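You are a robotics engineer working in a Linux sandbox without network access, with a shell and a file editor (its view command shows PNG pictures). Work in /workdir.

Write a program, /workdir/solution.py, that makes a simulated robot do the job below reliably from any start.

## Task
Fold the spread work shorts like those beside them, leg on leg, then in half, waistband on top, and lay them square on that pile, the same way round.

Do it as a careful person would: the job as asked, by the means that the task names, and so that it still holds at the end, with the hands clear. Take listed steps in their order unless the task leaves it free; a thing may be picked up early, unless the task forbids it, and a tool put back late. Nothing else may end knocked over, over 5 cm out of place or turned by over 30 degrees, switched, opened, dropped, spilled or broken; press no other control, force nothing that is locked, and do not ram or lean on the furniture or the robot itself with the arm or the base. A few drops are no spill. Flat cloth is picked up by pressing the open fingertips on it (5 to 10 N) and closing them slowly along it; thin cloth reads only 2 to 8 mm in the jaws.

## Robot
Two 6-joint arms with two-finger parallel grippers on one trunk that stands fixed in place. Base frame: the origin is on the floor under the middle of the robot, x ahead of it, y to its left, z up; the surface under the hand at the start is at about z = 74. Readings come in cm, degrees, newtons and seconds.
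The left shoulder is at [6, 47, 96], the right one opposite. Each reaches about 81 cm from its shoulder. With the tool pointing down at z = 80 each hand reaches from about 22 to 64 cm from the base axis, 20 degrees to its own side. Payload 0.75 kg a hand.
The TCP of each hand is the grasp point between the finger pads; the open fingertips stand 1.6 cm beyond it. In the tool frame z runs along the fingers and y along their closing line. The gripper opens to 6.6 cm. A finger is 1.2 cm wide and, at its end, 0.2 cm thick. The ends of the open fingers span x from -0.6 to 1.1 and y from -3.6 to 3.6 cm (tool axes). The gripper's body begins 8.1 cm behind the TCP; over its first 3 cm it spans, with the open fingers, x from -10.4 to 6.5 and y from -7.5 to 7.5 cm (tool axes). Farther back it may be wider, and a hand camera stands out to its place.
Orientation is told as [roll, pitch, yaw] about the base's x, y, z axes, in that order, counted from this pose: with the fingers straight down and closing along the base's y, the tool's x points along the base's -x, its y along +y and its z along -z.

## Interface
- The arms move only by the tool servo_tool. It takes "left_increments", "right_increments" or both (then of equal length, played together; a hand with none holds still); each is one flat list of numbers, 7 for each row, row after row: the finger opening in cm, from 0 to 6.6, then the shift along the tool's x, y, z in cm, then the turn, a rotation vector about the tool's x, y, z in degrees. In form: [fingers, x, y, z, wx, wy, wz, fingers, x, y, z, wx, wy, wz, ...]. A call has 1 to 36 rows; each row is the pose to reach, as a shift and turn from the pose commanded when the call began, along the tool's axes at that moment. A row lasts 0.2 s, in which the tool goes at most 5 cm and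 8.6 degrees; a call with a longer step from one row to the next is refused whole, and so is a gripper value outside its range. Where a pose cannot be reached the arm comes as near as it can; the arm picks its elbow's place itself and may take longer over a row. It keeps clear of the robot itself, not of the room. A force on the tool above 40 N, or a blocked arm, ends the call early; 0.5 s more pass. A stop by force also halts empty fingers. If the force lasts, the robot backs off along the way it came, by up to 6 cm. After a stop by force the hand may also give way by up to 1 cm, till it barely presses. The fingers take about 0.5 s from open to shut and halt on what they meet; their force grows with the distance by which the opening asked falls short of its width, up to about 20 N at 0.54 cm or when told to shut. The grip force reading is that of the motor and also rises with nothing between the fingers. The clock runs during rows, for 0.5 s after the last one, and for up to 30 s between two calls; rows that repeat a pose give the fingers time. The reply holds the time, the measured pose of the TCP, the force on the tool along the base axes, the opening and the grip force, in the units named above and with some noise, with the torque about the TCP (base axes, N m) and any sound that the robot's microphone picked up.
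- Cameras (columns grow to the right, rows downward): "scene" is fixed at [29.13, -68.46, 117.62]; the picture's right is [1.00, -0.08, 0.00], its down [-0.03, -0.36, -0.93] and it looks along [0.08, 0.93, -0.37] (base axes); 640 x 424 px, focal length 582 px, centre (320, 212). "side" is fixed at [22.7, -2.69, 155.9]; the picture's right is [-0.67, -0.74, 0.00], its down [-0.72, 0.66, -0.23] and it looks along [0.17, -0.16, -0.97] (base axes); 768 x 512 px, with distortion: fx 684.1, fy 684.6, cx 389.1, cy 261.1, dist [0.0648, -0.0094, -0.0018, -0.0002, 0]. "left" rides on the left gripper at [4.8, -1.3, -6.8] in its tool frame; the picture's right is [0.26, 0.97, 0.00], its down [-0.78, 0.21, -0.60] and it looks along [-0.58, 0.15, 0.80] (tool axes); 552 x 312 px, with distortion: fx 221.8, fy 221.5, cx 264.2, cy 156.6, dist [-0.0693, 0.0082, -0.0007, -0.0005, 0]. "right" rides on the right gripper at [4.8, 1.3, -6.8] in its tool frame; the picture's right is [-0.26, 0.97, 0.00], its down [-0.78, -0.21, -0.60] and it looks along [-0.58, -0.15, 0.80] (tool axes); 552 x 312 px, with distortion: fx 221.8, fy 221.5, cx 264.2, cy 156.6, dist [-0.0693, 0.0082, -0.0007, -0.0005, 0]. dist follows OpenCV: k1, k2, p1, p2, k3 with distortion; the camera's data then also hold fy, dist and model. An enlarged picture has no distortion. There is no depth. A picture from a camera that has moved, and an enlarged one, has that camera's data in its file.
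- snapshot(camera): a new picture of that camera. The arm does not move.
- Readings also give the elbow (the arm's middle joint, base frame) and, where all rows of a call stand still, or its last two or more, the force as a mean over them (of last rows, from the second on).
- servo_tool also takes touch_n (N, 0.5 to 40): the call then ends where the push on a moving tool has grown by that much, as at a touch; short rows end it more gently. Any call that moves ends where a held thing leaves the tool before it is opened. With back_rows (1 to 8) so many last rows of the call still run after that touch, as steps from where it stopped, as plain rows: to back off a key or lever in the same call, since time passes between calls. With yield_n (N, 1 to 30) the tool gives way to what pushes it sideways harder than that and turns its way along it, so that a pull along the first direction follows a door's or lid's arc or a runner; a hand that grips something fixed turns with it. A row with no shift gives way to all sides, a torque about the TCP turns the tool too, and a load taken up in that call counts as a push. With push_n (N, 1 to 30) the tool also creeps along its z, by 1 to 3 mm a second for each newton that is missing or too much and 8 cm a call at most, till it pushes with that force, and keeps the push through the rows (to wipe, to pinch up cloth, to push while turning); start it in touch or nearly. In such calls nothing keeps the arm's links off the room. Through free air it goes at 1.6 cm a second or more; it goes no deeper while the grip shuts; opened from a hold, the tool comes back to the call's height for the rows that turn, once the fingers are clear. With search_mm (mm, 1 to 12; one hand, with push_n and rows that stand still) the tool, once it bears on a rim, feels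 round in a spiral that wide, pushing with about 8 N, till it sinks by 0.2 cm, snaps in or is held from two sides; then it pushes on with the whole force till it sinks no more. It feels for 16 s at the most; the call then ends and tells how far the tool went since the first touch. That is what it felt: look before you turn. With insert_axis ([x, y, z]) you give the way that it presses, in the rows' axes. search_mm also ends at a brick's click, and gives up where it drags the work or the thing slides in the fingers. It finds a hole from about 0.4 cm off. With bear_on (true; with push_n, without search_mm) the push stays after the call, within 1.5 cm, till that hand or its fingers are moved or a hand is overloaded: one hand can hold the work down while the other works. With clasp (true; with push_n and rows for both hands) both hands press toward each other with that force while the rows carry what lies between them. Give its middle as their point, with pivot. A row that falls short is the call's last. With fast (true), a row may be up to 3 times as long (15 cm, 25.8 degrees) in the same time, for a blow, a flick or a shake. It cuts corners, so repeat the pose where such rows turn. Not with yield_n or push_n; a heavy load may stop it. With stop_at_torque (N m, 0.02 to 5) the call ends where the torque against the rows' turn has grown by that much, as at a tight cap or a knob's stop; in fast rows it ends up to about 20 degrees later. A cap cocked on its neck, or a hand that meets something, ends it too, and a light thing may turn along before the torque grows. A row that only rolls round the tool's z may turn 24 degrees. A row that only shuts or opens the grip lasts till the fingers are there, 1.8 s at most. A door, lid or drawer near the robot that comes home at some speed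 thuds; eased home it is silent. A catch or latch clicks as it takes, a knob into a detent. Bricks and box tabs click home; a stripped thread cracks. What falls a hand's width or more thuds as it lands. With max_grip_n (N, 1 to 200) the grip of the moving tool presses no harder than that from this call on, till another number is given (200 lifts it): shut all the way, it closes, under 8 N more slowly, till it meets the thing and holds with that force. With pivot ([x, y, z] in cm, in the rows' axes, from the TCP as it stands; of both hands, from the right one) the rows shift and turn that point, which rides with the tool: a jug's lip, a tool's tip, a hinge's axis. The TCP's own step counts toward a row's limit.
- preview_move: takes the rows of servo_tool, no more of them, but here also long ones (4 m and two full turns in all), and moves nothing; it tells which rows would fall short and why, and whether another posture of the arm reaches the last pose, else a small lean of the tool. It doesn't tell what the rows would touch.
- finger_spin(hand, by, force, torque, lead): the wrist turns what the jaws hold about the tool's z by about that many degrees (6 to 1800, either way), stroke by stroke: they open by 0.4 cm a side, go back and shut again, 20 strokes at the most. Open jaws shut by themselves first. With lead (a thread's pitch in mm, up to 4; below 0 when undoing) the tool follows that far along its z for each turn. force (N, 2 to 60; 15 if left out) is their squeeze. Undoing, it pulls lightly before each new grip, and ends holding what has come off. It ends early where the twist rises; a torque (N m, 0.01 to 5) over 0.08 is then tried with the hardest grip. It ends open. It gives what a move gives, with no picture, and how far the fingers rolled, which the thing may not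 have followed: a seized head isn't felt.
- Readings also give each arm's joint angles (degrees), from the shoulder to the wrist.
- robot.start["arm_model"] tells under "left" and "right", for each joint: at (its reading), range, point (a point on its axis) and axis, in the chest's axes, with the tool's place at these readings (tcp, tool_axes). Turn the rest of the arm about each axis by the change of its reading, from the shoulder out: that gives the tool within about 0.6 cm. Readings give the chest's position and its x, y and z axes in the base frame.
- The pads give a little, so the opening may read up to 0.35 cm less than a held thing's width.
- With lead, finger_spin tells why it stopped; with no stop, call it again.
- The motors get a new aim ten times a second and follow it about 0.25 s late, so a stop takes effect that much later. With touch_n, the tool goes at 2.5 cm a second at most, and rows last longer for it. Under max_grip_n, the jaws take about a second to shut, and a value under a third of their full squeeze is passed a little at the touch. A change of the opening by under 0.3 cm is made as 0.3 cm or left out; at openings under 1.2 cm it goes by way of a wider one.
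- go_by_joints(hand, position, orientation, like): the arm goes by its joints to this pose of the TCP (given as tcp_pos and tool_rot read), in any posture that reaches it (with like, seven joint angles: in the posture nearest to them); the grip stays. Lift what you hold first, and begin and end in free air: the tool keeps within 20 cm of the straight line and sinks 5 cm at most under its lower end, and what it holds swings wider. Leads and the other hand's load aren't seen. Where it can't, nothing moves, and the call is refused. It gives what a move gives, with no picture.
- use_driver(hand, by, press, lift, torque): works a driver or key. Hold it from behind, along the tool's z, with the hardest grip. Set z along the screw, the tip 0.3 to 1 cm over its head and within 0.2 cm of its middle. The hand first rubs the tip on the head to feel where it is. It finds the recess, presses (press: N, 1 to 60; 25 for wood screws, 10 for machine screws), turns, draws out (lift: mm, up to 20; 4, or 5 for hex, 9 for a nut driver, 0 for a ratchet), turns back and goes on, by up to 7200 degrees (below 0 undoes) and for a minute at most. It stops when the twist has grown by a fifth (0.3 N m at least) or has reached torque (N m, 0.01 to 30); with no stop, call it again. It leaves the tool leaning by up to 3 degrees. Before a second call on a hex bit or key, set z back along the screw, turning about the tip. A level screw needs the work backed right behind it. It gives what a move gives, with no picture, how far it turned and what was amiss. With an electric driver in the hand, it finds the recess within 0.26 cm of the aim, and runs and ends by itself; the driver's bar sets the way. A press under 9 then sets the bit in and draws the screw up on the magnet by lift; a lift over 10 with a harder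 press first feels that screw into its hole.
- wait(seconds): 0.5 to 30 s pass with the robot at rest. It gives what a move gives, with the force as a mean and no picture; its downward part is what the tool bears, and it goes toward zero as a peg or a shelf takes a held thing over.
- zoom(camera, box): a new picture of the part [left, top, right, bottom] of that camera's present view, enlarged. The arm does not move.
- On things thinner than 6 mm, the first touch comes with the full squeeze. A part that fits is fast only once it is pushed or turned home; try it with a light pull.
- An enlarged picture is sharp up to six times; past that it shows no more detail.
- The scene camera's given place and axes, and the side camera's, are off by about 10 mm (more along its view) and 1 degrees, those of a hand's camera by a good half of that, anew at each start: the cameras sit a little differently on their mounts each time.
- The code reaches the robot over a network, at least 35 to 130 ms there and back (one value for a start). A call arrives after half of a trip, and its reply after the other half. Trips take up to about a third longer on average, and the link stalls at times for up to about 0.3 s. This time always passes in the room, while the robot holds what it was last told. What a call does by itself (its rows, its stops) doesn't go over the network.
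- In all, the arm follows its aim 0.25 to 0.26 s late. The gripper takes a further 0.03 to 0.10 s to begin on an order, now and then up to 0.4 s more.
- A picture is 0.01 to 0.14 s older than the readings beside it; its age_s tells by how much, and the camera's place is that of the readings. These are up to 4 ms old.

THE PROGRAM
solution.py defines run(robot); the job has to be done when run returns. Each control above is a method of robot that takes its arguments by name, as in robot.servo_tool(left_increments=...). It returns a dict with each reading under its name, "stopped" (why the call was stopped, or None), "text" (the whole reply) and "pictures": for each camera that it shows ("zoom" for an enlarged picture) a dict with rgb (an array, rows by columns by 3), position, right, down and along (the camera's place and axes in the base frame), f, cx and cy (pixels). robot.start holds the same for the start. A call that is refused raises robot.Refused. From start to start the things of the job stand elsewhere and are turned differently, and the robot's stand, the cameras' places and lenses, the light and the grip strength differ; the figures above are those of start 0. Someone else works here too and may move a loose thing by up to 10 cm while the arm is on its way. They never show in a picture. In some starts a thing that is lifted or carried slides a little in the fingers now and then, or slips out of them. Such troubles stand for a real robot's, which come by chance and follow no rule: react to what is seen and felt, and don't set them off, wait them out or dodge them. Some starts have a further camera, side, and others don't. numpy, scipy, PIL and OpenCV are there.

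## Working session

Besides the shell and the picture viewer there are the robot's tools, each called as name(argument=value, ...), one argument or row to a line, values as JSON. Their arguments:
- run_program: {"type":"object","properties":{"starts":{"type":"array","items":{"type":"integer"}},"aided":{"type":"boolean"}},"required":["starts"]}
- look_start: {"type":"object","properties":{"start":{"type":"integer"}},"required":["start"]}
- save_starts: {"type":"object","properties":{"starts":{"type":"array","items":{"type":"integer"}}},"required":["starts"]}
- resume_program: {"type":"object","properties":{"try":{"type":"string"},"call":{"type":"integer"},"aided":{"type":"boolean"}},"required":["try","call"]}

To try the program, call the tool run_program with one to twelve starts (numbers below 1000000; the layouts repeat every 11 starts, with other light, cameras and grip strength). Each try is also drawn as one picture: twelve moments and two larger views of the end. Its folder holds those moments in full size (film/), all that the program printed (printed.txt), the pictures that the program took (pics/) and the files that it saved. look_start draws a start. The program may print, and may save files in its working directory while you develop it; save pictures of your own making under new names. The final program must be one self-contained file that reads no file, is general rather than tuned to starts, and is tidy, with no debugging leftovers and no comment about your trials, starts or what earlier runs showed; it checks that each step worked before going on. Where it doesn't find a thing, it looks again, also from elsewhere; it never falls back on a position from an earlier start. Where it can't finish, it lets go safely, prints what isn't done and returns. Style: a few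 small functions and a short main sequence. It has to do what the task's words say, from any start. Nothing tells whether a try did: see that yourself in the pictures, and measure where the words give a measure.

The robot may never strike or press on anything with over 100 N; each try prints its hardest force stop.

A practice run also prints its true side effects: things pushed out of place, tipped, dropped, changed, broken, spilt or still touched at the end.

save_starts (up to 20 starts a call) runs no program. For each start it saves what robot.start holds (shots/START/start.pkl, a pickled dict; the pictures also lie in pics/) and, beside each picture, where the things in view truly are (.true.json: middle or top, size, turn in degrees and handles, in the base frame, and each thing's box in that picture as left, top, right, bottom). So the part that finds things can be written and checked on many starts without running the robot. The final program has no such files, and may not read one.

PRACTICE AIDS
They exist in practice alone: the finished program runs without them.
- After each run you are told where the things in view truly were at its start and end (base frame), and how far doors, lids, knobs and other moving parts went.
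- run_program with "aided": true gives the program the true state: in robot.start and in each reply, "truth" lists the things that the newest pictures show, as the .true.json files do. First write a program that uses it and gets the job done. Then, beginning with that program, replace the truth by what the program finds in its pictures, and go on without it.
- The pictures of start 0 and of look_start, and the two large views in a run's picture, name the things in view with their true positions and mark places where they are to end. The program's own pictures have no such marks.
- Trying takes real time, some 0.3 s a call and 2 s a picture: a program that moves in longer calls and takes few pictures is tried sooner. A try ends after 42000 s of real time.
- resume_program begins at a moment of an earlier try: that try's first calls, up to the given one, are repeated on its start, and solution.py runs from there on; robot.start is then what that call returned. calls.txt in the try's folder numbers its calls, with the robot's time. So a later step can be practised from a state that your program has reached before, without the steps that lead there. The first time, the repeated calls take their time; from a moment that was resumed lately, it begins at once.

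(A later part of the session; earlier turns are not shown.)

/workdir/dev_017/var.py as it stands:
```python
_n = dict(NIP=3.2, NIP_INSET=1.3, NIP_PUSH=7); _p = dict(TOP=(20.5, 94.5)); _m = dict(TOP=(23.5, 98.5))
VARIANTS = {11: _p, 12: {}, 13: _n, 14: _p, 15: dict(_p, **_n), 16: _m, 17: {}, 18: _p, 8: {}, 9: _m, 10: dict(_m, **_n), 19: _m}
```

```bash
cd /workdir/dev && cat p_job.py; cat mk.sh; cat var.py; cat dbg2.py; cat mock3.py
```

```text
# ---------------------------------------------------------------- the job

SURVEY = [(30 + 26j, 112, 46 + 10j), (48 + 40j, 104, 42 + 8j), (28 + 20j, 92, 50 + 16j),
          (54 + 24j, 97, 50 + 2j), (36 + 44j, 96, 52 + 22j)]
WATCH = (42 - 20j, 104, 47 + 8j)
DRAG_WATCH = (38 + 2j, 110)
# Jaw readings with nothing in them, and with a whole pleat of a corner rather than its bare tip.
EMPTY, PLEAT = .06, .27
HEM_FIRST = PLEAT
# In the frame of the spread shorts: where the held pleats of waistband and hem are laid down,
# and where the hands take the half fold.
WAIST_GOAL, HEM_GOAL = 45.3 - 13.8j, 3 - 27.7j
GRASP = {"left": 20.5 - 5.3j, "right": 19.7 - 25.8j}
DIAGONAL = 25 + 24.5j


def survey(rig):
    """Look at the spread shorts from many sides, to find them and the errors of both arms."""
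    for _ in range(3):
        views = [rig.look(hand) for hand in HANDS]
        for point, z, target in SURVEY:
            rig.move(left=[viewpoint("left", point, z, target)],
                     right=[viewpoint("right", point.conjugate(), z, target.conjugate())])
            views += [rig.look(hand) for hand in HANDS]
        shorts, agreement = calibrate(views, SPREAD, vote(views, SPREAD, Frame(23, 0), 30, 32), rig.errors)
        if agreement > .88 and align(views, SPREAD, shorts)[1] > .7:
            return shorts
        rig.errors.update({hand: np.zeros(12) for hand in HANDS})
    raise Trouble("could not find the spread shorts")


def find_spread(rig, guess):
    return search(rig, SPREAD, guess, .5, left=(guess(21 + 15j), 100, guess(34 + 9j)), right=WATCH)[0]


def out_of_reach(shorts):
    """By how much the left hand falls short of the far waist corner, or comes too near the robot at the hem."""
    return max(abs(shorts(46 - 14j) - plan(SHOULDER["left"])) - 72.5, 22.5 - shorts(2 - 30j).real)


def slide_into_reach(rig, shorts):
    """Slide the shorts under the fingertips to where the left hand reaches all their corners."""
    for attempt in range(4):
        if out_of_reach(shorts) < attempt / 2:
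            return shorts
        goal = Frame(np.clip(shorts.origin.real, 22.5, 23.5) + 27.5j, 0.)
        shift = goal(25.5) - shorts(25.5)
        # A pull in line with their middle does not turn them.
        spot = 25.5 + 18 * (1j + np.clip(np.cos(np.angle(shift / unit(shorts.angle))) - shorts.angle / 25, -.3, .3))
        tip, axes = touch_down(rig, {"left": reach("left", shorts(spot), TABLE_Z, -60, level=True)}, OPEN)["left"]
        shift = goal(spot) - shorts(spot)
        rig.move(push=4, step=2.8, left=[(tip, axes)] * 6 + [(tip + xyz(shift + unit(heading(shift))), axes)])
        rig.move(left=[raised(rig.pose("left"), 8)])
        shorts = find_spread(rig, goal)
    if out_of_reach(shorts) > 2:
        raise Trouble("could not slide the shorts into reach")
    return shorts


def take_corner(rig, corner, inward, least):
    """Pinch a corner with the left hand and lift it a little; gives the hand's yaw, or None if it has too little."""
    middle = corner + 3.5 * inward
    yaw = outward("left", middle)
    yaw += wrap(heading(inward) - 90 - yaw, 180)
    axes = reach("left", corner, TABLE_Z, yaw, level=True)[1]
    pinch(rig, {"left": (xyz(middle, TABLE_Z), axes)}, 4.2, 10, 2.1 * inward)
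    rig.move(left=[raised(rig.pose("left"), 3.5)] * 2)
    if rig.gap("left") > least:
        return yaw
    let_go(rig, "left")


def carry_over(rig, yaw, goal, z, goal_yaw, height, lean=0.):
    """Carry the held corner in an arc to the goal; tells whether it is still held there."""
    start, way = rig.pose("left")[0], []
    for phase in np.linspace(0, np.pi, 15)[1:]:
        s = (1 - np.cos(phase)) / 2
        turned = yaw + (goal_yaw - yaw) * s
        tip, axes = reach("left", plan(start) + (goal - plan(start)) * s,
                          start[2] + (z - start[2]) * s + height * np.sin(phase), turned)
        way.append((tip, rotation(xyz(1j * unit(turned)) * lean * s) @ axes))
    rig.move(left=way)
    if rig.gap("left") > EMPTY:
        rig.settle(left=way[-1])
    return rig.gap("left") > EMPTY


def lay_waist_over(rig, shorts):
    """Lay the left corner of the waistband on the right one."""
    for least in (PLEAT, PLEAT, EMPTY):
        corner = shorts(WAIST)
        yaw = take_corner(rig, corner, unit(shorts.angle - 127), least)
        if yaw is not None:
            shorts = search(rig, LOWER_LEG, shorts, .45, right=WATCH)[0]
            held = abs(shorts(WAIST) - corner) < 5 and carry_over(rig, yaw, shorts(WAIST_GOAL), 77.3, -28, 10)
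            let_go(rig, "left")
            if held:
                return shorts
        shorts = find_spread(rig, shorts)
    raise Trouble("could not keep hold of the waistband")


def lay_hem_over(rig, shorts):
    """Lay the left hem taut on the right one, and brush the pinched corner out."""
    guess = Frame(shorts(24 + 25j) - HEM * unit(shorts.angle - 47), shorts.angle - 47)
    for least in (HEM_FIRST, PLEAT, EMPTY):
        leg = search(rig, LOOSE_LEG, guess, .55, swing=24, left=(shorts(14 + 12j), 100, shorts(25 + 12j)))[0]
        yaw = take_corner(rig, leg(HEM), unit(leg.angle - 53), least)
        if yaw is None:
            continue
        shorts = search(rig, LOWER_LEG, shorts, .45, right=WATCH)[0]
        goal = shorts(HEM_GOAL)
        if carry_over(rig, yaw, complex(max(goal.real, 22.5), goal.imag), 76.8, -15, 14.5, lean=13):
            tip, axes = rig.pose("left")
            stroke = [(xyz(plan(tip) - 1j * way, z), axes) for way, z in ((2.5, 76.2), (5, 75.6), (10, 75.6), (10, 85))]
            rig.move(step=2.7, left=[(tip, axes, OPEN)] * 2 + stroke)
            return shorts
        let_go(rig, "left")
    raise Trouble("could not keep hold of the hem")


def check_leg_on_leg(rig, shorts):
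    """Make sure that the legs lie on each other; gives their place, which the lower leg told best if it has stayed."""
    seen, views = search(rig, LEG_ON_LEG, shorts, .4, left=(shorts(14 + 6j), 102, shorts(25 - 8j)), right=WATCH)
    if excess(views, LEG_ON_LEG, seen) > 5.5:
        raise Trouble("the legs do not lie on each other")
    return shorts if abs(seen(20 - 15j) - shorts(20 - 15j)) < 4 else seen


def find_pile(rig):
    pile = search(rig, PILE, Frame(47 - 50j, 0), .45, 26, 32, right=(28 - 48j, 108, 48 - 48j))[0]
    return search(rig, PILE, pile, .65, right=(pile(-9), 106, pile(0)))[0]


def holding(line, z, width):
    """Both hands' poses on the half fold, the left hand at the line's origin.

    They never twist about the closing line, which would work the cloth out of the jaws.
    """
    places = {"left": (line(0), line.angle - 90), "right": (line(-1j * width), line.angle + 90)}
    return {hand: leaning(hand, xyz(point, z), tool(yaw, 25, yaw), line.angle) for hand, (point, yaw) in places.items()}


def line_through(left, right):
    return Frame(left, heading(left - right) - 90), abs(left - right)


def move_fold(rig, way, width, **how):
    poses = [holding(line, z, width) for line, z in way]
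    rig.move(**{hand: [pose[hand] for pose in poses] for hand in HANDS}, **how)


def take_half_fold(rig, shorts):
    """Pinch both legs at the half fold with both hands and lift it a little; gives its line and width."""
    for least in (.45, .35, EMPTY):
        line, width = line_through(*(shorts(GRASP[hand]) for hand in HANDS))
        move_fold(rig, [(line, 90)], width)
        pinch(rig, holding(line, TABLE_Z + .3, width), OPEN, 9)
        line, width = line_through(*map(rig.point, HANDS))
        move_fold(rig, [(line, 78), (line, 81)], width - .2)
        if min(map(rig.gap, HANDS)) > least:
            return line, width - .2
        move_fold(rig, [(line, 76.5)], width)
        let_go(rig, *HANDS)
        shorts = check_leg_on_leg(rig, shorts)
    raise Trouble("could not pinch the half fold")


def fold_in_half(rig, shorts):
    """Lift the shorts by the half fold and lay them down waistband up; the right hand holds on."""
    line, width = take_half_fold(rig, shorts)
    end, out, top = Frame(38.5 + 12j, 7.), 20.5, 94.5
    move_fold(rig, [(Frame(line(.5 * (z - 81)), line.angle), z) for z in np.linspace(81, top, 8)[1:]], width)
    move_fold(rig, [(Frame(end(out), end.angle), top)] * 2, width, step=3)
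    move_fold(rig, [(Frame(end(out * s), end.angle), np.interp(s, [.08, 1], [77.5, top]))
                    for s in np.linspace(1, 0, 17)[1:]], width)
    if min(map(rig.gap, HANDS)) < EMPTY:
        raise Trouble("the shorts slipped out of a hand while being folded in half")
    let_go(rig, "left")
    held = Frame(rig.point("right"), end.angle)
    packet = search(rig, PACKET, Frame(held(DIAGONAL), end.angle), .5, 5, left=(held(6 + 46j), 104, held(16 + 18j)))[0]
    if abs(packet(-DIAGONAL) - held.origin) > 6:
        raise Trouble("the shorts are not folded in half")
    return packet


def dragging(point, z, angle):
    """The right hand's pose on the packet's corner; close to its own base it leans clear of it."""
    return reach("right", point, z, angle + 90, np.interp(abs(point - plan(SHOULDER["right"])), [21, 30], [-10, 10]))


def drag_along(rig, poses, target):
    """Lead the held corner through the poses while the left hand turns its camera to the target."""
    (tip, axes), (to_tip, to_axes) = rig.pose("left"), viewpoint("left", *DRAG_WATCH, target)
    rig.move(right=poses, left=[(tip + (to_tip - tip) * s, rotation(turn_of(to_axes @ axes.T) * s) @ axes)
                                for s in np.linspace(0, 1, len(poses) + 1)[1:]])


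def packet_heading(view, held, diagonal, pile):
    """How the folded shorts have swung about the held corner, judged by their edges beside the pile."""
    points, normals, doubt = view.omit(pile).edges(PACKET.z)
    points = view.ground(view.rays, PACKET.z + np.interp(off_pile(pile, points), [0, 7.5], [3, 0]))
    points, normals = points[doubt < .8], normals[doubt < .8]
    angles, scores = held.angle + np.arange(-20, 20.1, .5), []
    for angle in angles:
        frame = Frame(held.origin + .98 * diagonal * unit(angle), angle)
        good, index = PACKET.pair(frame, points, normals, 3)
        scores.append(np.exp(-(PACKET.misfit(frame, points[good], index) / 1.2) ** 2).sum())
    return angles[np.argmax(scores - .01 * (angles - held.angle) ** 2)]


def steer(rig, packet, pile):
    """Draw the held corner to its place in stages, and correct the course after each by what is seen.

    If the corner slips out, gives about where the shorts were left.
    """
    held = Frame(rig.point("right"), packet.angle)
    diagonal = held.own(packet.origin)
    bearing = bearing_points(diagonal)
    for rest in (36, 21, 10, 0):
        path, angles = plan_drag(held, diagonal, bearing, pile)
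        ahead = np.r_[np.cumsum(abs(np.diff(path))[::-1])[::-1], 0]
        stop = np.argmin(abs(ahead - rest))
        if not stop:
            continue
        poses = list(map(dragging, path, np.interp(ahead, [0, 14], [79.8, 82]), angles))
        drag_along(rig, poses[1:stop + 1], Frame(path[stop], angles[stop])(15 + 15j))
        if rig.gap("right") < EMPTY:
            return Frame(path[stop // 2] + diagonal * unit(angles[stop // 2]), angles[stop // 2])
        if rest:
            path[stop] = rig.point("right")
            expected = Frame(path[stop], trail(path[None, :stop + 1], held.angle, bearing, pile)[0, -1])
            held = Frame(path[stop], packet_heading(rig.look("left"), expected, diagonal, pile))
            bearing = bearing * unit(.7 * np.clip(expected.angle - held.angle, -5, 5))
    rig.settle(right=dragging(path[-1], 79.3, angles[-1]))


def drag_onto_pile(rig, packet, pile):
    """Draw the folded shorts onto the pile, and take their corner again if it slips out."""
    for _ in range(3):
        lost = steer(rig, packet, pile)
        let_go(rig, "right")
        if lost is None:
            return
        packet = search(rig, PACKET, lost, .4, 20, 24, pile, left=(*DRAG_WATCH, lost(-DIAGONAL / 2)))[0]
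        corner = packet(2 + 1j - DIAGONAL)
        ground = np.interp(off_pile(pile, corner), [0, 5], [PILE_Z, TABLE_Z])
        pinch(rig, {"right": dragging(corner, ground + 1, packet.angle)}, OPEN, 9)
    raise Trouble("the folded shorts kept slipping out of the hand")


def check_pile(rig, pile):
    seen, views = search(rig, PILE, pile, .3, 6, 8, right=(pile(-12), 109, pile(-5)))
    if excess(views, PILE, seen) > 4:
        raise Trouble("the shorts do not lie square on the pile")


def run(robot):
    rig = Rig(robot)
    try:
        shorts = slide_into_reach(rig, survey(rig))
        shorts = lay_hem_over(rig, lay_waist_over(rig, shorts))
        shorts = check_leg_on_leg(rig, shorts)
        pile = find_pile(rig)
        drag_onto_pile(rig, fold_in_half(rig, shorts), pile)
        check_pile(rig, pile)
    except (Trouble, robot.Refused) as trouble:
        print("The job is not done:", trouble)
        for hand in HANDS:
            if rig.opening[hand] < OPEN or rig.pose(hand)[0][2] < 85:
                let_go(rig, hand)
cd /workdir && python3 dev/build.py p_geo.py p_vis.py p_mot.py p_drag.py p_job.py var.py dbg2.py
VARIANTS = {211: dict(DROP=1), 202: dict(HEM_FIRST=.95), 207: dict(HEM_FIRST=.95)}

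import pickle, time, sys, traceback
np.set_printoptions(precision=1, suppress=True, linewidth=200)
LOG = open('log.txt', 'w', buffering=1); SHOTS = []; SPY = []
def fmt(x):
    if isinstance(x, Frame): return f'F({fmt(complex(x.origin))},{x.angle:.1f})'
    if isinstance(x, (complex, float)): return str(np.round(x, 1))
    if isinstance(x, (tuple, list)): return '(' + ' '.join(fmt(y) for y in x if not isinstance(y, list) or not y or not isinstance(y[0], View)) + ')'
    if isinstance(x, np.ndarray): return str(np.round(x, 1)) if x.size < 9 else f'[{fmt(x[0])}..{fmt(x[-1])}]'
    return str(x)
def log(*a): print(*map(fmt, a), file=LOG)
def stage():
    f = sys._getframe(); names = []
    while f: names.append(f.f_code.co_name); f = f.f_back
    return ([n for n in names if n in STAGES] or ['end'])[-1]
STAGES = 'survey slide_into_reach lay_waist_over lay_hem_over check_leg_on_leg find_pile fold_in_half drag_onto_pile check_pile'.split()
class Spy:
    def __init__(s, r): s.r = r; s.start = r.start; s.Refused = r.Refused; s.truth = r.start.get('truth'); s.last = r.start; s.rig = None; s.n = 1; s.conv = None
    def keep(s, r, cam, key):
        s.n += 1; s.truth = r.get('truth'); tag = stage()
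        SHOTS.append(dict(tag=tag, cam=cam, zoom=key == 'zoom', pic=r['pictures'][key], state={k: v for k, v in s.last.items() if k not in ('pictures', 'truth')}, truth=s.truth, errors={h: e.copy() for h, e in s.rig.errors.items()}, call=s.n))
        T = true_shorts(s)
        if T and s.conv and cam in HANDS and key != 'zoom': P = np.array(T['own_corners'] + [T['neck']]); log(f' #{s.n} {tag} {cam}', s.conv(plan(P)), P[:, 2], T['top_z'])
        return r
    def snapshot(s, camera): return s.keep(s.r.snapshot(camera=camera), camera, camera)
    def zoom(s, camera, box): return s.keep(s.r.zoom(camera=camera, box=box), camera, 'zoom')
    def servo_tool(s, **k):
        s.n += 1; t = s.last['t']; s.last = l = s.r.servo_tool(**k); s.rig.reading = l
        extra = [x for x in l['text'].split('\n') if not x.startswith(('left_', 'right_', 't:', 'chest')) and 'joints allow' not in x]
        out = f"  #{s.n} t={l['t']:.1f} ({l['t']-t:.1f})"
        for h in HANDS:
            if h + '_increments' in k: out += f" n={len(k[h+'_increments'])//7} {h[0].upper()} {s.rig.pose(h)[0]} rot={np.round(l[h+'_tool_rot']).astype(int)} F={np.round(l[h+'_ft_force']).astype(int)} gap={l[h+'_finger_gap']}"
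        log(out, 'push' if 'push_n' in k else '', str(extra) if extra else ''); return l
def true_shorts(spy):
    T = [t for t in spy.truth or [] if 'own_corners' in t]
    return T[0] if T else None
def traced(name, after=None):
    inner = globals()[name]
    def outer(*a, **k):
        r = inner(*a, **k); log('>', name, *[x.name for x in a if isinstance(x, Outline)], r)
        if after: after(r)
        return r
    globals()[name] = outer
def _surveyed(S):
    spy = SPY[0]; T = [t for t in spy.start.get('truth') or [] if 'own_corners' in t]
    if not T: return
    C0 = plan(np.array(T[0]['own_corners'])); T0 = Frame(complex((C0[0] + C0[1]) / 2), float(heading(C0[2] + C0[3] - C0[0] - C0[1])))
    spy.conv = lambda p: S(T0.own(p)); print('calib', f'Frame(origin=({complex(S.origin).real}+{complex(S.origin).imag}j), angle=({float(S.angle)}))', f'Frame(origin=({T0.origin.real}+{T0.origin.imag}j), angle=({T0.angle}))', file=LOG)
def _extra(*cams):
    def take(r):
        for c in cams:
            try: SPY[0].snapshot(c)
            except SPY[0].Refused: pass
    return take
_Rig = Rig
def Rig(robot): robot.rig = _Rig(robot); return robot.rig
traced('survey', _surveyed); traced('lay_hem_over', _extra('scene', 'side')); traced('fold_in_half', _extra('scene', 'side'))
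for _n in 'calibrate find excess packet_heading check_leg_on_leg take_half_fold'.split(): traced(_n)
traced('find_pile'); PLANS = []; traced('plan_drag', PLANS.append); traced('steer'); DROP = 0; LEGS = []; _drag_along = drag_along
def drag_along(rig, poses, target):
    LEGS.append(1)
    if len(LEGS) == DROP:
        k = len(poses) // 2; _drag_along(rig, poses[:k], target); p = rig.pose('right'); log('DROP')
        rig.move(right=[(*p, 3)] * 2 + [(*raised(p, 4), 3), (*raised(p, 4), 0), (*raised(p, 4), 0)]); poses = [raised(q, 3) for q in poses[k:]]
    _drag_along(rig, poses, target)
_run = run
def run(robot):
    sid = start_id(robot); log('start', sid, str(VARIANTS.get(sid, ''))); globals().update(VARIANTS.get(sid, {})); spy = Spy(robot); SPY.append(spy)
    def say(*a, **k):
        _print(*a, **k)
        if not k: _print('PRINT', *a, file=LOG)
    import builtins; _print = builtins.print; globals()['print'] = say
    try:
        _run(spy)
        def result(name):
            spy.snapshot('right'); T = true_shorts(spy); P = [t for t in spy.truth or [] if 'own_corners' not in t and t['centre'][2] > 75.6]
            if T and P:
                P = Frame(complex(*P[0]['centre'][:2]), P[0]['yaw'] + 90); log(name, P, P.own(plan(np.array(T['own_corners'] + [T['neck']]))), 'rect', P.own(plan(np.array(T['corners']))), np.array(T['corners'])[:, 2], 'mid', P.own(complex(*T['centre'][:2])), 'top', T['top_z'])
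        result('RESULT'); spy.zoom('left', [176, 60, 376, 200])
    except Exception: log(traceback.format_exc()); raise
    finally: pickle.dump(SHOTS, open('shots.pkl', 'wb')); pickle.dump(PLANS, open('plans.pkl', 'wb'))
# offline dry run of the motions with vision stubbed
import sys; sys.argv,ids=sys.argv[:1],sys.argv[1:]
exec(open('/workdir/dev/mock2.py').read())
for i in ids:
    r=Robot(int(i)); g=r.g={}; exec(compile(open('/workdir/solution.py').read(),'solution.py','exec'),g); F=g['Frame']
    C=np.array(r.truth[0]['own_corners']); x,y,a=PILES[int(i)%11]
    g['calibrate']=lambda *a:(F(complex(*(C[0]+C[1])[:2]/2),0.),1.); g['align']=lambda v,o,f,*a:(f,1.); g['excess']=lambda *a:0
    g['find']=lambda v,o,f,*k:(F(complex(x,y),a) if o is g['PILE'] else f,1.); g['packet_heading']=lambda v,h,*k:h.angle+2
    class S: tag=''
    r.spy=S; g['run'](r); print(i,'t',round(r.st['t']),'calls',r.n,r.bad)
```

```bash
cd /workdir/dev && cat drag8.py; cat dragev.py; cat mock2.py; ls; ls ../runs | tail -30
```

```text
import sys; sys.path.insert(0,'/workdir/dev')
from ev import *
import os
X=[]
for d in sorted(glob.glob('/workdir/runs/01[679]_start*')):
    n=os.path.basename(d)
    if n in('016_start8','019_start211'): continue
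    r=Run(n); Q=r.shots('fold_in_half',['left'])[-1:]*(n>'019')+r.shots('drag_onto_pile',['left'])
    if len(Q)!=4: continue
    m=re.findall(r'> find_pile F\(\((\S+)\),(\S+)\)',r.L) or re.findall(r'> find the pile \(F\(\((\S+)\),(\S+)\)',r.L)[1:2]; Pe=Frame(complex(m[0][0]),float(m[0][1]))
    m=re.findall(r'> find the folded shorts \(F\(\((\S+)\),(\S+)\)',r.L)[-1]; pk=float(m[1]); B=[plan(tip(q,'right')) for q in Q]; dg=-Frame(complex(m[0]),pk).own(B[0]); C=[r.C([q]) for q in Q]
    bE=complex(*map(float,re.findall(r'R \[ *(\S+) +(\S+) +\S+ *\] rot=\S[^LR]*gap=0',r.L)[-1])); CE=r.C(r.shots('check_pile')); endlen=(abs(CE-bE)-abs(C[0]-B[0]))[[2,3,4,4]].mean()
    for k in (1,2,3):
        t=pk+heading((C[k]-B[k])/(C[0]-B[0]))[[2,3,4,4]].mean(); X.append((n,view(Q[k]).omit(Pe),B[k],dg,Pe,t,(abs(C[k]-B[k])-abs(C[0]-B[0]))[[2,3,4,4]].mean(),endlen))
def est(view,b,dg,pile,guess,shr=(-.7,),ramp=7.5,z=74.8,w=1.2,pri=0,mid=-.7):
    points,normals,doubt=view.edges(z)
    points=view.ground(view.rays,z+np.interp(off_pile(pile,points),[0,ramp],[3,0]))[doubt<.8]; normals=normals[doubt<.8]; best=[]
    for a in guess+np.arange(-8,8.1,.5):
        for k in shr:
            f=Frame(b+dg*(1+k/34)*unit(a),a); g,i=PACKET.pair(f,points,normals,3); best.append((np.exp(-(PACKET.misfit(f,points[g],i)/w)**2).sum()-.01*(a-guess)**2-pri*(k-mid)**2,a,k))
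    return max(best)[1:]
S=np.arange(-2.5,2.1,.25)
T=np.array([x[5:] for x in X]); print('true len',T[:,1].reshape(-1,3).mean(0),T[:,1].reshape(-1,3).std(0),'end',T[:,2].mean(),T[:,2].std())
for k in [{},dict(shr=S),dict(shr=S,pri=1.5),dict(shr=S,pri=1.5,ramp=6),dict(shr=S,pri=1.5,w=.8)]:
    R=np.array([est(*x[1:5],round(x[5]),**k) for x in X]); E=(R[:,0]-T[:,0]).reshape(-1,3); L=(R[:,1]-T[:,1]).reshape(-1,3); L2=(R[:,1]-T[:,2]).reshape(-1,3)
    print({a:b for a,b in k.items() if a!='shr'},len(k),'ang',E.mean(0),np.round(E.std(0),2).tolist(),'max',abs(E).max(0),'len',L.mean(0),np.round(L.std(0),2).tolist(),'end',L2.mean(0),np.round(L2.std(0),2).tolist(),'019',E[-11:].mean(0),E[[-8,-5]].ravel())
import sys; sys.path.insert(0,'/workdir/dev')
from ev import *
for s in sys.argv[2:]:
    r=Run(f'{sys.argv[1]}_start{s}')
    Q=r.shots('fold_in_half',['left'])[-1:]+r.shots('drag_onto_pile',['left']); P=r.pile(r.shots('find_pile')[0])
    if not Q: continue
    H=[float(x) for x in re.findall(r'> packet_heading (\S+)',r.L)]
    pk=re.findall(r'> find the folded shorts \(F\(\S+,(\S+)\)',r.L)[-1]
    pl=re.findall(r'> plan_drag .*?\) \[(.*)\]\)',r.L)
    print('==',s,r1('pile',P.origin,P.angle),'packet',pk,re.findall(r'> find_pile (.*)',r.L),re.findall(r'> find the folded shorts (.*)',r.L))
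    C0=r.C(Q[:1]); b0=plan(tip(Q[0],'right'))
    for q,h in zip(Q,[float(pk)]+H):
        C=r.C([q]); b=plan(tip(q,'right'))
        if C is None: continue
        print('  ',r1('B',b,'est',h,'true',float(pk)+heading((C-b)/(C0-b0)),'len',abs(C-b)-abs(C0-b0)))
    C=r.C(r.shots('check_pile')); b=complex(*map(float,re.findall(r'R \[ *(\S+) +(\S+) +\S+ *\] rot=\S[^LR]*gap=0',r.L)[-1]))
    print('  ',r1('B',P.own(b),'end',float(pk)+heading((C-b)/(C0-b0))-P.angle,'len',abs(C-b)-abs(C0-b0),'diag',(C0[4]-b0)/unit(float(pk))))
import sys, pickle, json, glob, os, numpy as np
from scipy.spatial.transform import Rotation as Rot
D=np.diag([-1.,1,-1])
PILES={0:(53.7,-60.1,-5),5:(54,-48.7,-15),1:(55.5,-39.8,15),2:(49.2,-42.6,-15),3:(41.8,-58.3,12),4:(52,-43.3,1),6:(41.3,-52.9,4),7:(49.8,-45.9,-19),8:(43.8,-64.2,1),9:(43.6,-47.4,-7),10:(40.9,-44.2,-9)}
class Robot:
    class Refused(Exception): pass
    def __init__(s,i):
        s.start=pickle.load(open(f'/workdir/shots/{i}/start.pkl','rb')); s.st=dict(s.start); s.st['text']=''
        s.truth=[t for f in glob.glob(f'/workdir/shots/{i}/pics/*.true.json') for t in json.load(open(f))['things']]; s.start['truth']=s.truth; s.n=0; s.bad=[]
        s.P={h:(np.array(s.st[h+'_tcp_pos'])+[0,0,.5],Rot.from_euler('z',s.st[h+'_tool_rot'][2],degrees=True).as_matrix()@D) for h in('left','right')}
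        x,y,a=PILES[i%11]; s.truth=[t for t in s.truth if 'own_corners' in t][:1]+[dict(centre=[x,y,76.4],yaw=a-90)]; s.trace=[]
    def servo_tool(s,**k):
        s.st=dict(s.st); s.n+=1; g=s.g
        for h in('left','right'):
            if h+'_increments' not in k: continue
            rows=np.reshape(k[h+'_increments'],(-1,7)); p0,R0=s.P[h]; p,R=p0,R0; assert len(rows)<=36; worst=[9,0,0]
            for r in rows:
                q,Q=p0+R0@r[1:4],R0@Rot.from_rotvec(r[4:],degrees=True).as_matrix()
                assert np.linalg.norm(q-p)<=5 and np.degrees(Rot.from_matrix(Q@R.T).magnitude())<=8.6 and 0<=r[0]<=6.6,(s.n,r)
                p,R=q,Q; tip=p+1.6*R[:,2]; T=g['joint_twists'](h,tip,R); fore=T[:3,3]; j5=np.degrees(np.arccos(fore@R[:,2]))
                j6=np.degrees(np.arctan2(np.cross(T[:3,4],R[:,1])@R[:,2],T[:3,4]@R[:,1]))
                worst=[min(worst[0],g['slack'](h,tip,R)),max(worst[1],j5),max(worst[2],abs(j6))]
            if worst[0]<.2 or worst[1]>120 or worst[2]>165: s.bad.append((s.n,s.spy.tag,h,np.round(worst,1).tolist(),np.round(tip).tolist()))
            s.P[h]=p,R; tip,R=g['sagged'](h,(p+1.6*R[:,2],R),1)
            if 'push_n' in k:
                dz=(tip[2]-74.2)/-R[2,2]; tip=tip+R[:,2]*dz; s.P[h]=(p+R[:,2]*(dz+1.2),s.P[h][1])
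            s.st[h+'_tcp_pos']=list(tip-1.6*R[:,2]); s.st[h+'_tool_rot']=list(Rot.from_matrix(R@D).as_euler('xyz',degrees=True)); s.st[h+'_finger_gap']=max(.7,rows[-1,0])
        s.st['t']+=.5+.2*len(rows); return s.st
    def snapshot(s,camera):
        tag=getattr(s,'spy',None) and s.spy.tag
        if tag in STATES: s.truth[0]=dict(own_corners=STATES[tag][:4],neck=STATES[tag][4],centre=[0,0,0],corners=STATES[tag][:4],top_z=0)
        if tag and tag.startswith(('drag','arr')): return dict(pictures=s.start['pictures'],truth=[])
        if tag in('end','ironed'):
            x,y=s.truth[1]['centre'][:2]; s.truth[0]=dict(own_corners=[[x+13,y-3,0]]*4,neck=[x,y,0],corners=[[0,0,0]]*4,top_z=0)
        return dict(pictures=s.start['pictures'],truth=s.truth)
    def zoom(s,camera,box): return dict(pictures=dict(zoom=s.start['pictures'][camera]),truth=s.truth)
STATES={'shifted':[[22.5,59,0],[22.5,-4.4,0],[70.5,7.6,0],[70.5,47,0],[70.5,27.3,0]],'first':[[47,50,0],[22.5,-4.4,0],[70.5,7.6,0],[70,8,0],[70.5,26,0]],
 'laid':[[51,-14.6,0],[51,-14.6,0],[61.6,-2.8,0],[61.6,-2.8,0],[61.5,15,0]]}
os.makedirs('/tmp/mock',exist_ok=True); os.chdir('/tmp/mock')
for i in sys.argv[1:]:
    r=Robot(int(i)); g=r.g={}; exec(compile(open('/workdir/solution.py').read(),'solution.py','exec'),g)
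    C=np.array(r.truth[0]['own_corners']); g['calibrate']=lambda *a:(g['Frame'](complex(*(C[0]+C[1])[:2]/2),0.),1.)
    Spy=g['Spy']
    def mk(robot): r.spy=Spy(robot); return r.spy
    g['Spy']=mk; g['run'](r)
    print(i,'t',round(r.st['t']),'calls',r.n,r.bad)
an1.py
build.py
dbg.py
dbg2.py
drag.pkl
drag0.py
drag1.py
drag2.py
drag3.py
drag4.py
drag5.py
drag6.py
drag7.py
drag8.py
dragdata.py
dragev.py
dragpic.py
dragtop.py
e1.py
e10.py
e2.py
e3.py
e4.py
e5.py
e6.py
e7.py
e8.py
e9.py
ends.py
errs.pkl
ev.py
flip.py
geo.py
legs.py
lib0.py
lib1.py
lib2.py
lib3.py
lib4.py
mk.sh
mock.py
mock2.py
mock3.py
old_drag.py
p_drag.py
p_geo.py
p_job.py
p_mot.py
p_vis.py
pics.py
raw.py
sheet.py
t1.py
t2.py
t3.py
t4.py
tops.py
tpl_pts.pkl
tv.py
v.py
var.py
vis0.py
016_start4
016_start5
016_start6
016_start7
016_start8
016_start9
017_start10
017_start11
017_start12
017_start13
017_start14
017_start15
017_start16
017_start17
017_start18
017_start19
017_start8
017_start9
019_start200
019_start201
019_start202
019_start203
019_start204
019_start205
019_start206
019_start207
019_start208
019_start209
019_start210
019_start211
```

```bash
cd /workdir/dev && time python3 drag8.py; cat ends.py; cat ev.py | head -60
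```

```text
true len [-1.4 -0.4 -0. ] [0.5 0.4 0.4] end 0.7309587500573814 0.47736130961145107
{} 0 ang [-0.   0.8  0.8] [2.11, 1.06, 1.08] max [7.2 3.7 3.7] len [ 0.7 -0.3 -0.7] [0.45, 0.4, 0.45] end [-1.4 -1.4 -1.4] [0.48, 0.48, 0.48] 019 [-0.7  1.   1.2] [1.8 3.  2.2 1.7 3.7 3.7]
{} 1 ang [1.4 0.7 0.5] [1.47, 0.81, 0.96] max [7.5 2.7 3.2] len [-0.2 -0.3 -0.4] [0.55, 0.26, 0.28] end [-2.3 -1.4 -1.1] [0.78, 0.37, 0.33] 019 [1.2 1.  1. ] [1.8 1.  0.7 2.7 2.7 3.2]
{'pri': 1.5} 2 ang [1.3 0.7 0.5] [1.62, 0.8, 0.96] max [8.  2.7 3.2] len [-0.1 -0.3 -0.4] [0.48, 0.24, 0.29] end [-2.2 -1.5 -1.2] [0.72, 0.36, 0.34] 019 [1.2 1.  1. ] [1.8 1.5 0.7 2.7 2.7 3.2]
{'pri': 1.5, 'ramp': 6} 3 ang [ 1.3  0.8 -0.3] [1.61, 0.81, 0.98] max [8.  2.7 2.7] len [-0.1 -0.4 -0.5] [0.48, 0.24, 0.34] end [-2.2 -1.5 -1.3] [0.71, 0.36, 0.38] 019 [1.1 1.  0.1] [1.8 1.5 0.7 2.7 2.7 2.7]
{'pri': 1.5, 'w': 0.8} 3 ang [1.3 0.7 0.5] [1.44, 0.76, 0.95] max [7.5 2.7 3.2] len [-0.2 -0.3 -0.5] [0.51, 0.24, 0.28] end [-2.3 -1.5 -1.2] [0.75, 0.36, 0.34] 019 [1.2 1.  0.9] [1.8 1.5 0.7 2.7 2.7 3.2]
# ends.py run-prefix : top view of the end state with the pile's true box, and the oblique zoom
import sys; sys.path.insert(0,'/workdir/dev')
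from ev import *
import os
ims=[]
for d in sorted(glob.glob(f'/workdir/runs/{sys.argv[1]}_start*'),key=lambda d:int(d.split('start')[-1])):
    n=os.path.basename(d)
    if sys.argv[2:] and n.split('start')[-1] not in sys.argv[2:]: continue
    r=Run(n); Q=r.shots('check_pile',['right'])
    if not Q: continue
    P=r.pile(Q[0]); im,f=topview(view(Q[0]),P,(-20,20,-20,20),8,78.5)
    cv2.polylines(im,[np.array([f(P(p)) for p in (13.9+15.85j,13.9-15.85j,-13.9-15.85j,-13.9+15.85j)])],True,(255,0,0),1)
    cv2.putText(im,n[4:],(4,14),0,.5,(255,0,0),1); z=[q for q in r.S if q['zoom']][0]['pic']['rgb']; z=cv2.resize(z,(457,320),interpolation=cv2.INTER_AREA)[:,68:388]
    ims+=[im,z]
sheet(ims,'/workdir/view/s.png',6,320)
import sys; sys.path.insert(0,'/workdir/dev')
from tv import *
import re
np.set_printoptions(precision=1,suppress=True,linewidth=220)
class Run:
    def __init__(s,r):
        s.name=r; s.S=load(r); s.L=open(f'/workdir/runs/{r}/log.txt').read()
        c=[l for l in s.L.split('\n') if l.startswith('calib')][0].replace('np.float64','').replace('np.complex128','')
        s.Sf,s.T0=[eval(x) for x in re.findall(r"Frame\(origin=\([^)]*\), angle=\([^)]*\)\)",c)]
    def conv(s,p): return s.Sf(s.T0.own(p))
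    def shots(s,tag,cam=None,zoom=False): return [q for q in s.S if q['tag']==tag and (cam is None or q['cam'] in cam) and q['zoom']==zoom]
    def C(s,Q):
        T=[shorts(q) for q in Q if shorts(q)]
        return s.conv(plan(np.array(T[0]['own_corners']+[T[0]['neck']]))) if T else None
    def pile(s,q):
        P=[t for t in q['truth'] or [] if 'own_corners' not in t and t['centre'][2]>75.6]
        return Frame(s.conv(complex(*P[0]['centre'][:2])),P[0]['yaw']+90+s.Sf.angle-s.T0.angle) if P else None
def tip(q,h):
    p=rd(q['state'],h); tw=joint_twists(h,*p)@q['errors'][h][:6]; return p[0]+tw[3:]
def r1(*a): return ' '.join(str(np.round(x,1)) if not isinstance(x,str) else x for x in a)
def scatter(sets,box,s,outline=None):
    x0,x1,y0,y1=box; im=np.full((int((x1-x0)*s),int((y1-y0)*s),3),255,np.uint8); f=lambda p:(int((y1-p.imag)*s),int((x1-p.real)*s))
    for g in range(-100,100,5):
        cv2.line(im,f(complex(g,y0)),f(complex(g,y1)),(225,225,225) if g else (150,150,150)); cv2.line(im,f(complex(x0,g)),f(complex(x1,g)),(225,225,225) if g else (150,150,150))
    for k,P in enumerate(sets):
        c=tuple(int(v) for v in cv2.cvtColor(np.uint8([[[k*37%180,255,200]]]),cv2.COLOR_HSV2RGB)[0,0])
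        for p in P: cv2.circle(im,f(p),1,c,-1)
    if outline is not None: cv2.polylines(im,[np.array([f(p) for p in outline])],False,(0,0,0),1)
    return im
real	0m19.836s
user	0m19.696s
sys	0m0.247s
```

```bash
cd /workdir && grep -n -A14 "find_pile F" runs/019_start203/log.txt | cut -c1-330; echo; grep -h "held thing\|left the" runs/01[679]_start*/log.txt | cut -c1-330 | head -20
```

```text
53:> find_pile F((53.3-49j),-15.6)
54-  #54 t=75.3 (3.4) n=13 L [44.4 22.4 90.5] rot=[  2 -25 -94] F=[-9  3  1] gap=6.6 n=13 R [43.7  2.3 89.9] rot=[ -2 -27  88] F=[-11 -11  -1] gap=6.6  
55-  #55 t=77.2 (1.9) n=6 L [44.9 21.9 77.1] rot=[  2 -25 -95] F=[1 0 4] gap=6.6 n=6 R [43.2  2.2 77.3] rot=[ -3 -28  90] F=[1 1 4] gap=6.6  
56-  #56 t=78.0 (0.8) n=1 L [44.5 22.1 75.8] rot=[  1 -25 -94] F=[ 3 -1  4] gap=6.6 n=1 R [43.1  1.8 75.7] rot=[ -3 -27  89] F=[1 1 3] gap=6.6  
57-  #57 t=82.8 (4.8) n=14 L [44.6 21.9 74.7] rot=[  2 -25 -94] F=[-2  1  3] gap=1.4 n=14 R [43.5  2.6 74.7] rot=[ -3 -28  88] F=[-2 -2  2] gap=0.94 push ['stopped in row 11 (left hand): the held thing left the tool; the commanded pose is now the measured one']
58-  #58 t=95.2 (12.4) n=7 L [45.1 21.5 74.7] rot=[  3 -26 -94] F=[-6  4 12] gap=0.84 n=7 R [44.6  4.2 74.7] rot=[ -4 -30  89] F=[-6 -9 13] gap=0.72 push 
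59-  #59 t=96.5 (1.3) n=3 L [44.4 22.1 79.9] rot=[ -1 -24 -92] F=[-1  1 -6] gap=0.8 n=3 R [43.5  3.1 78.2] rot=[  0 -24  90] F=[ 0 -1 -5] gap=0.7  
60-> take_half_fold (F((45.1+21.5j),-1.9) 17.1)
61-  #60 t=98.8 (2.3) n=8 L [51.9 21.  95.5] rot=[  2 -25 -93] F=[-14   5  -4] gap=0.8 n=8 R [51.4  4.3 94.1] rot=[-29 -23 102] F=[ 2  1 -6] gap=0.68  
62-  #61 t=100.7 (1.9) n=6 L [59.4 14.8 94.5] rot=[  6 -25 -85] F=[-15   7  -4] gap=0.8 n=6 R [60.7 -2.4 96.2] rot=[-41 -21 115] F=[-14  -9  -3] gap=0.64  
63-  #62 t=104.6 (3.9) n=16 L [38.5 11.9 77.1] rot=[  2 -25 -83] F=[ 9 -7 -6] gap=0.8 n=16 R [41.2 -5.2 77.1] rot=[ -4 -27 100] F=[10  8 -5] gap=0.64  
64-  #63 t=106.6 (2.0) n=6 L [38.1 12.1 85.5] rot=[  1 -25 -83] F=[ 0  1 -5] gap=6.6  
65-  #64 t=109.3 (2.7) n=10 L [ 41.3  41.  103.6] rot=[  6 -19 -78] F=[ 0  0 -4] gap=6.6  
66- #65 fold_in_half left [50.7 -6.9j 57.1-11.3j 66.6 +4.4j 64.6 +4.7j 61.6+22.6j] [74.1 74.2 74.4 77.5 75.5] 79.1
67-> find the folded shorts (F((62.1+22.6j),13.0) 1.0)

  #59 t=77.4 (4.2) n=14 L [42.8 22.5 75. ] rot=[  0 -26 -88] F=[0 0 3] gap=1.2 n=14 R [42.   2.  74.3] rot=[ 0 -9 90] F=[2 4 1] gap=1.05 push ['stopped in row 11 (left hand): the held thing left the tool; the commanded pose is now the measured one']
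  #57 t=77.7 (3.9) n=14 L [44.4 21.8 74.7] rot=[  0 -25 -93] F=[-2  1  3] gap=2.12 n=14 R [43.7  2.4 75. ] rot=[ -4 -24  94] F=[9 9 0] gap=2.04 push ['stopped in row 10 (right hand): the held thing left the tool; the commanded pose is now the measured one']
  #57 t=84.7 (4.4) n=14 L [44.3 21.9 74.7] rot=[ -1 -27 -95] F=[0 1 3] gap=1.08 n=14 R [43.1  2.6 74.6] rot=[ -2 -26  90] F=[-2 -1  2] gap=1.13 push ['stopped in row 11 (right hand): the held thing left the tool; the commanded pose is now the measured one']
  #57 t=82.8 (4.8) n=14 L [44.6 21.9 74.7] rot=[  2 -25 -94] F=[-2  1  3] gap=1.4 n=14 R [43.5  2.6 74.7] rot=[ -3 -28  88] F=[-2 -2  2] gap=0.94 push ['stopped in row 11 (left hand): the held thing left the tool; the commanded pose is now the measured one']
```

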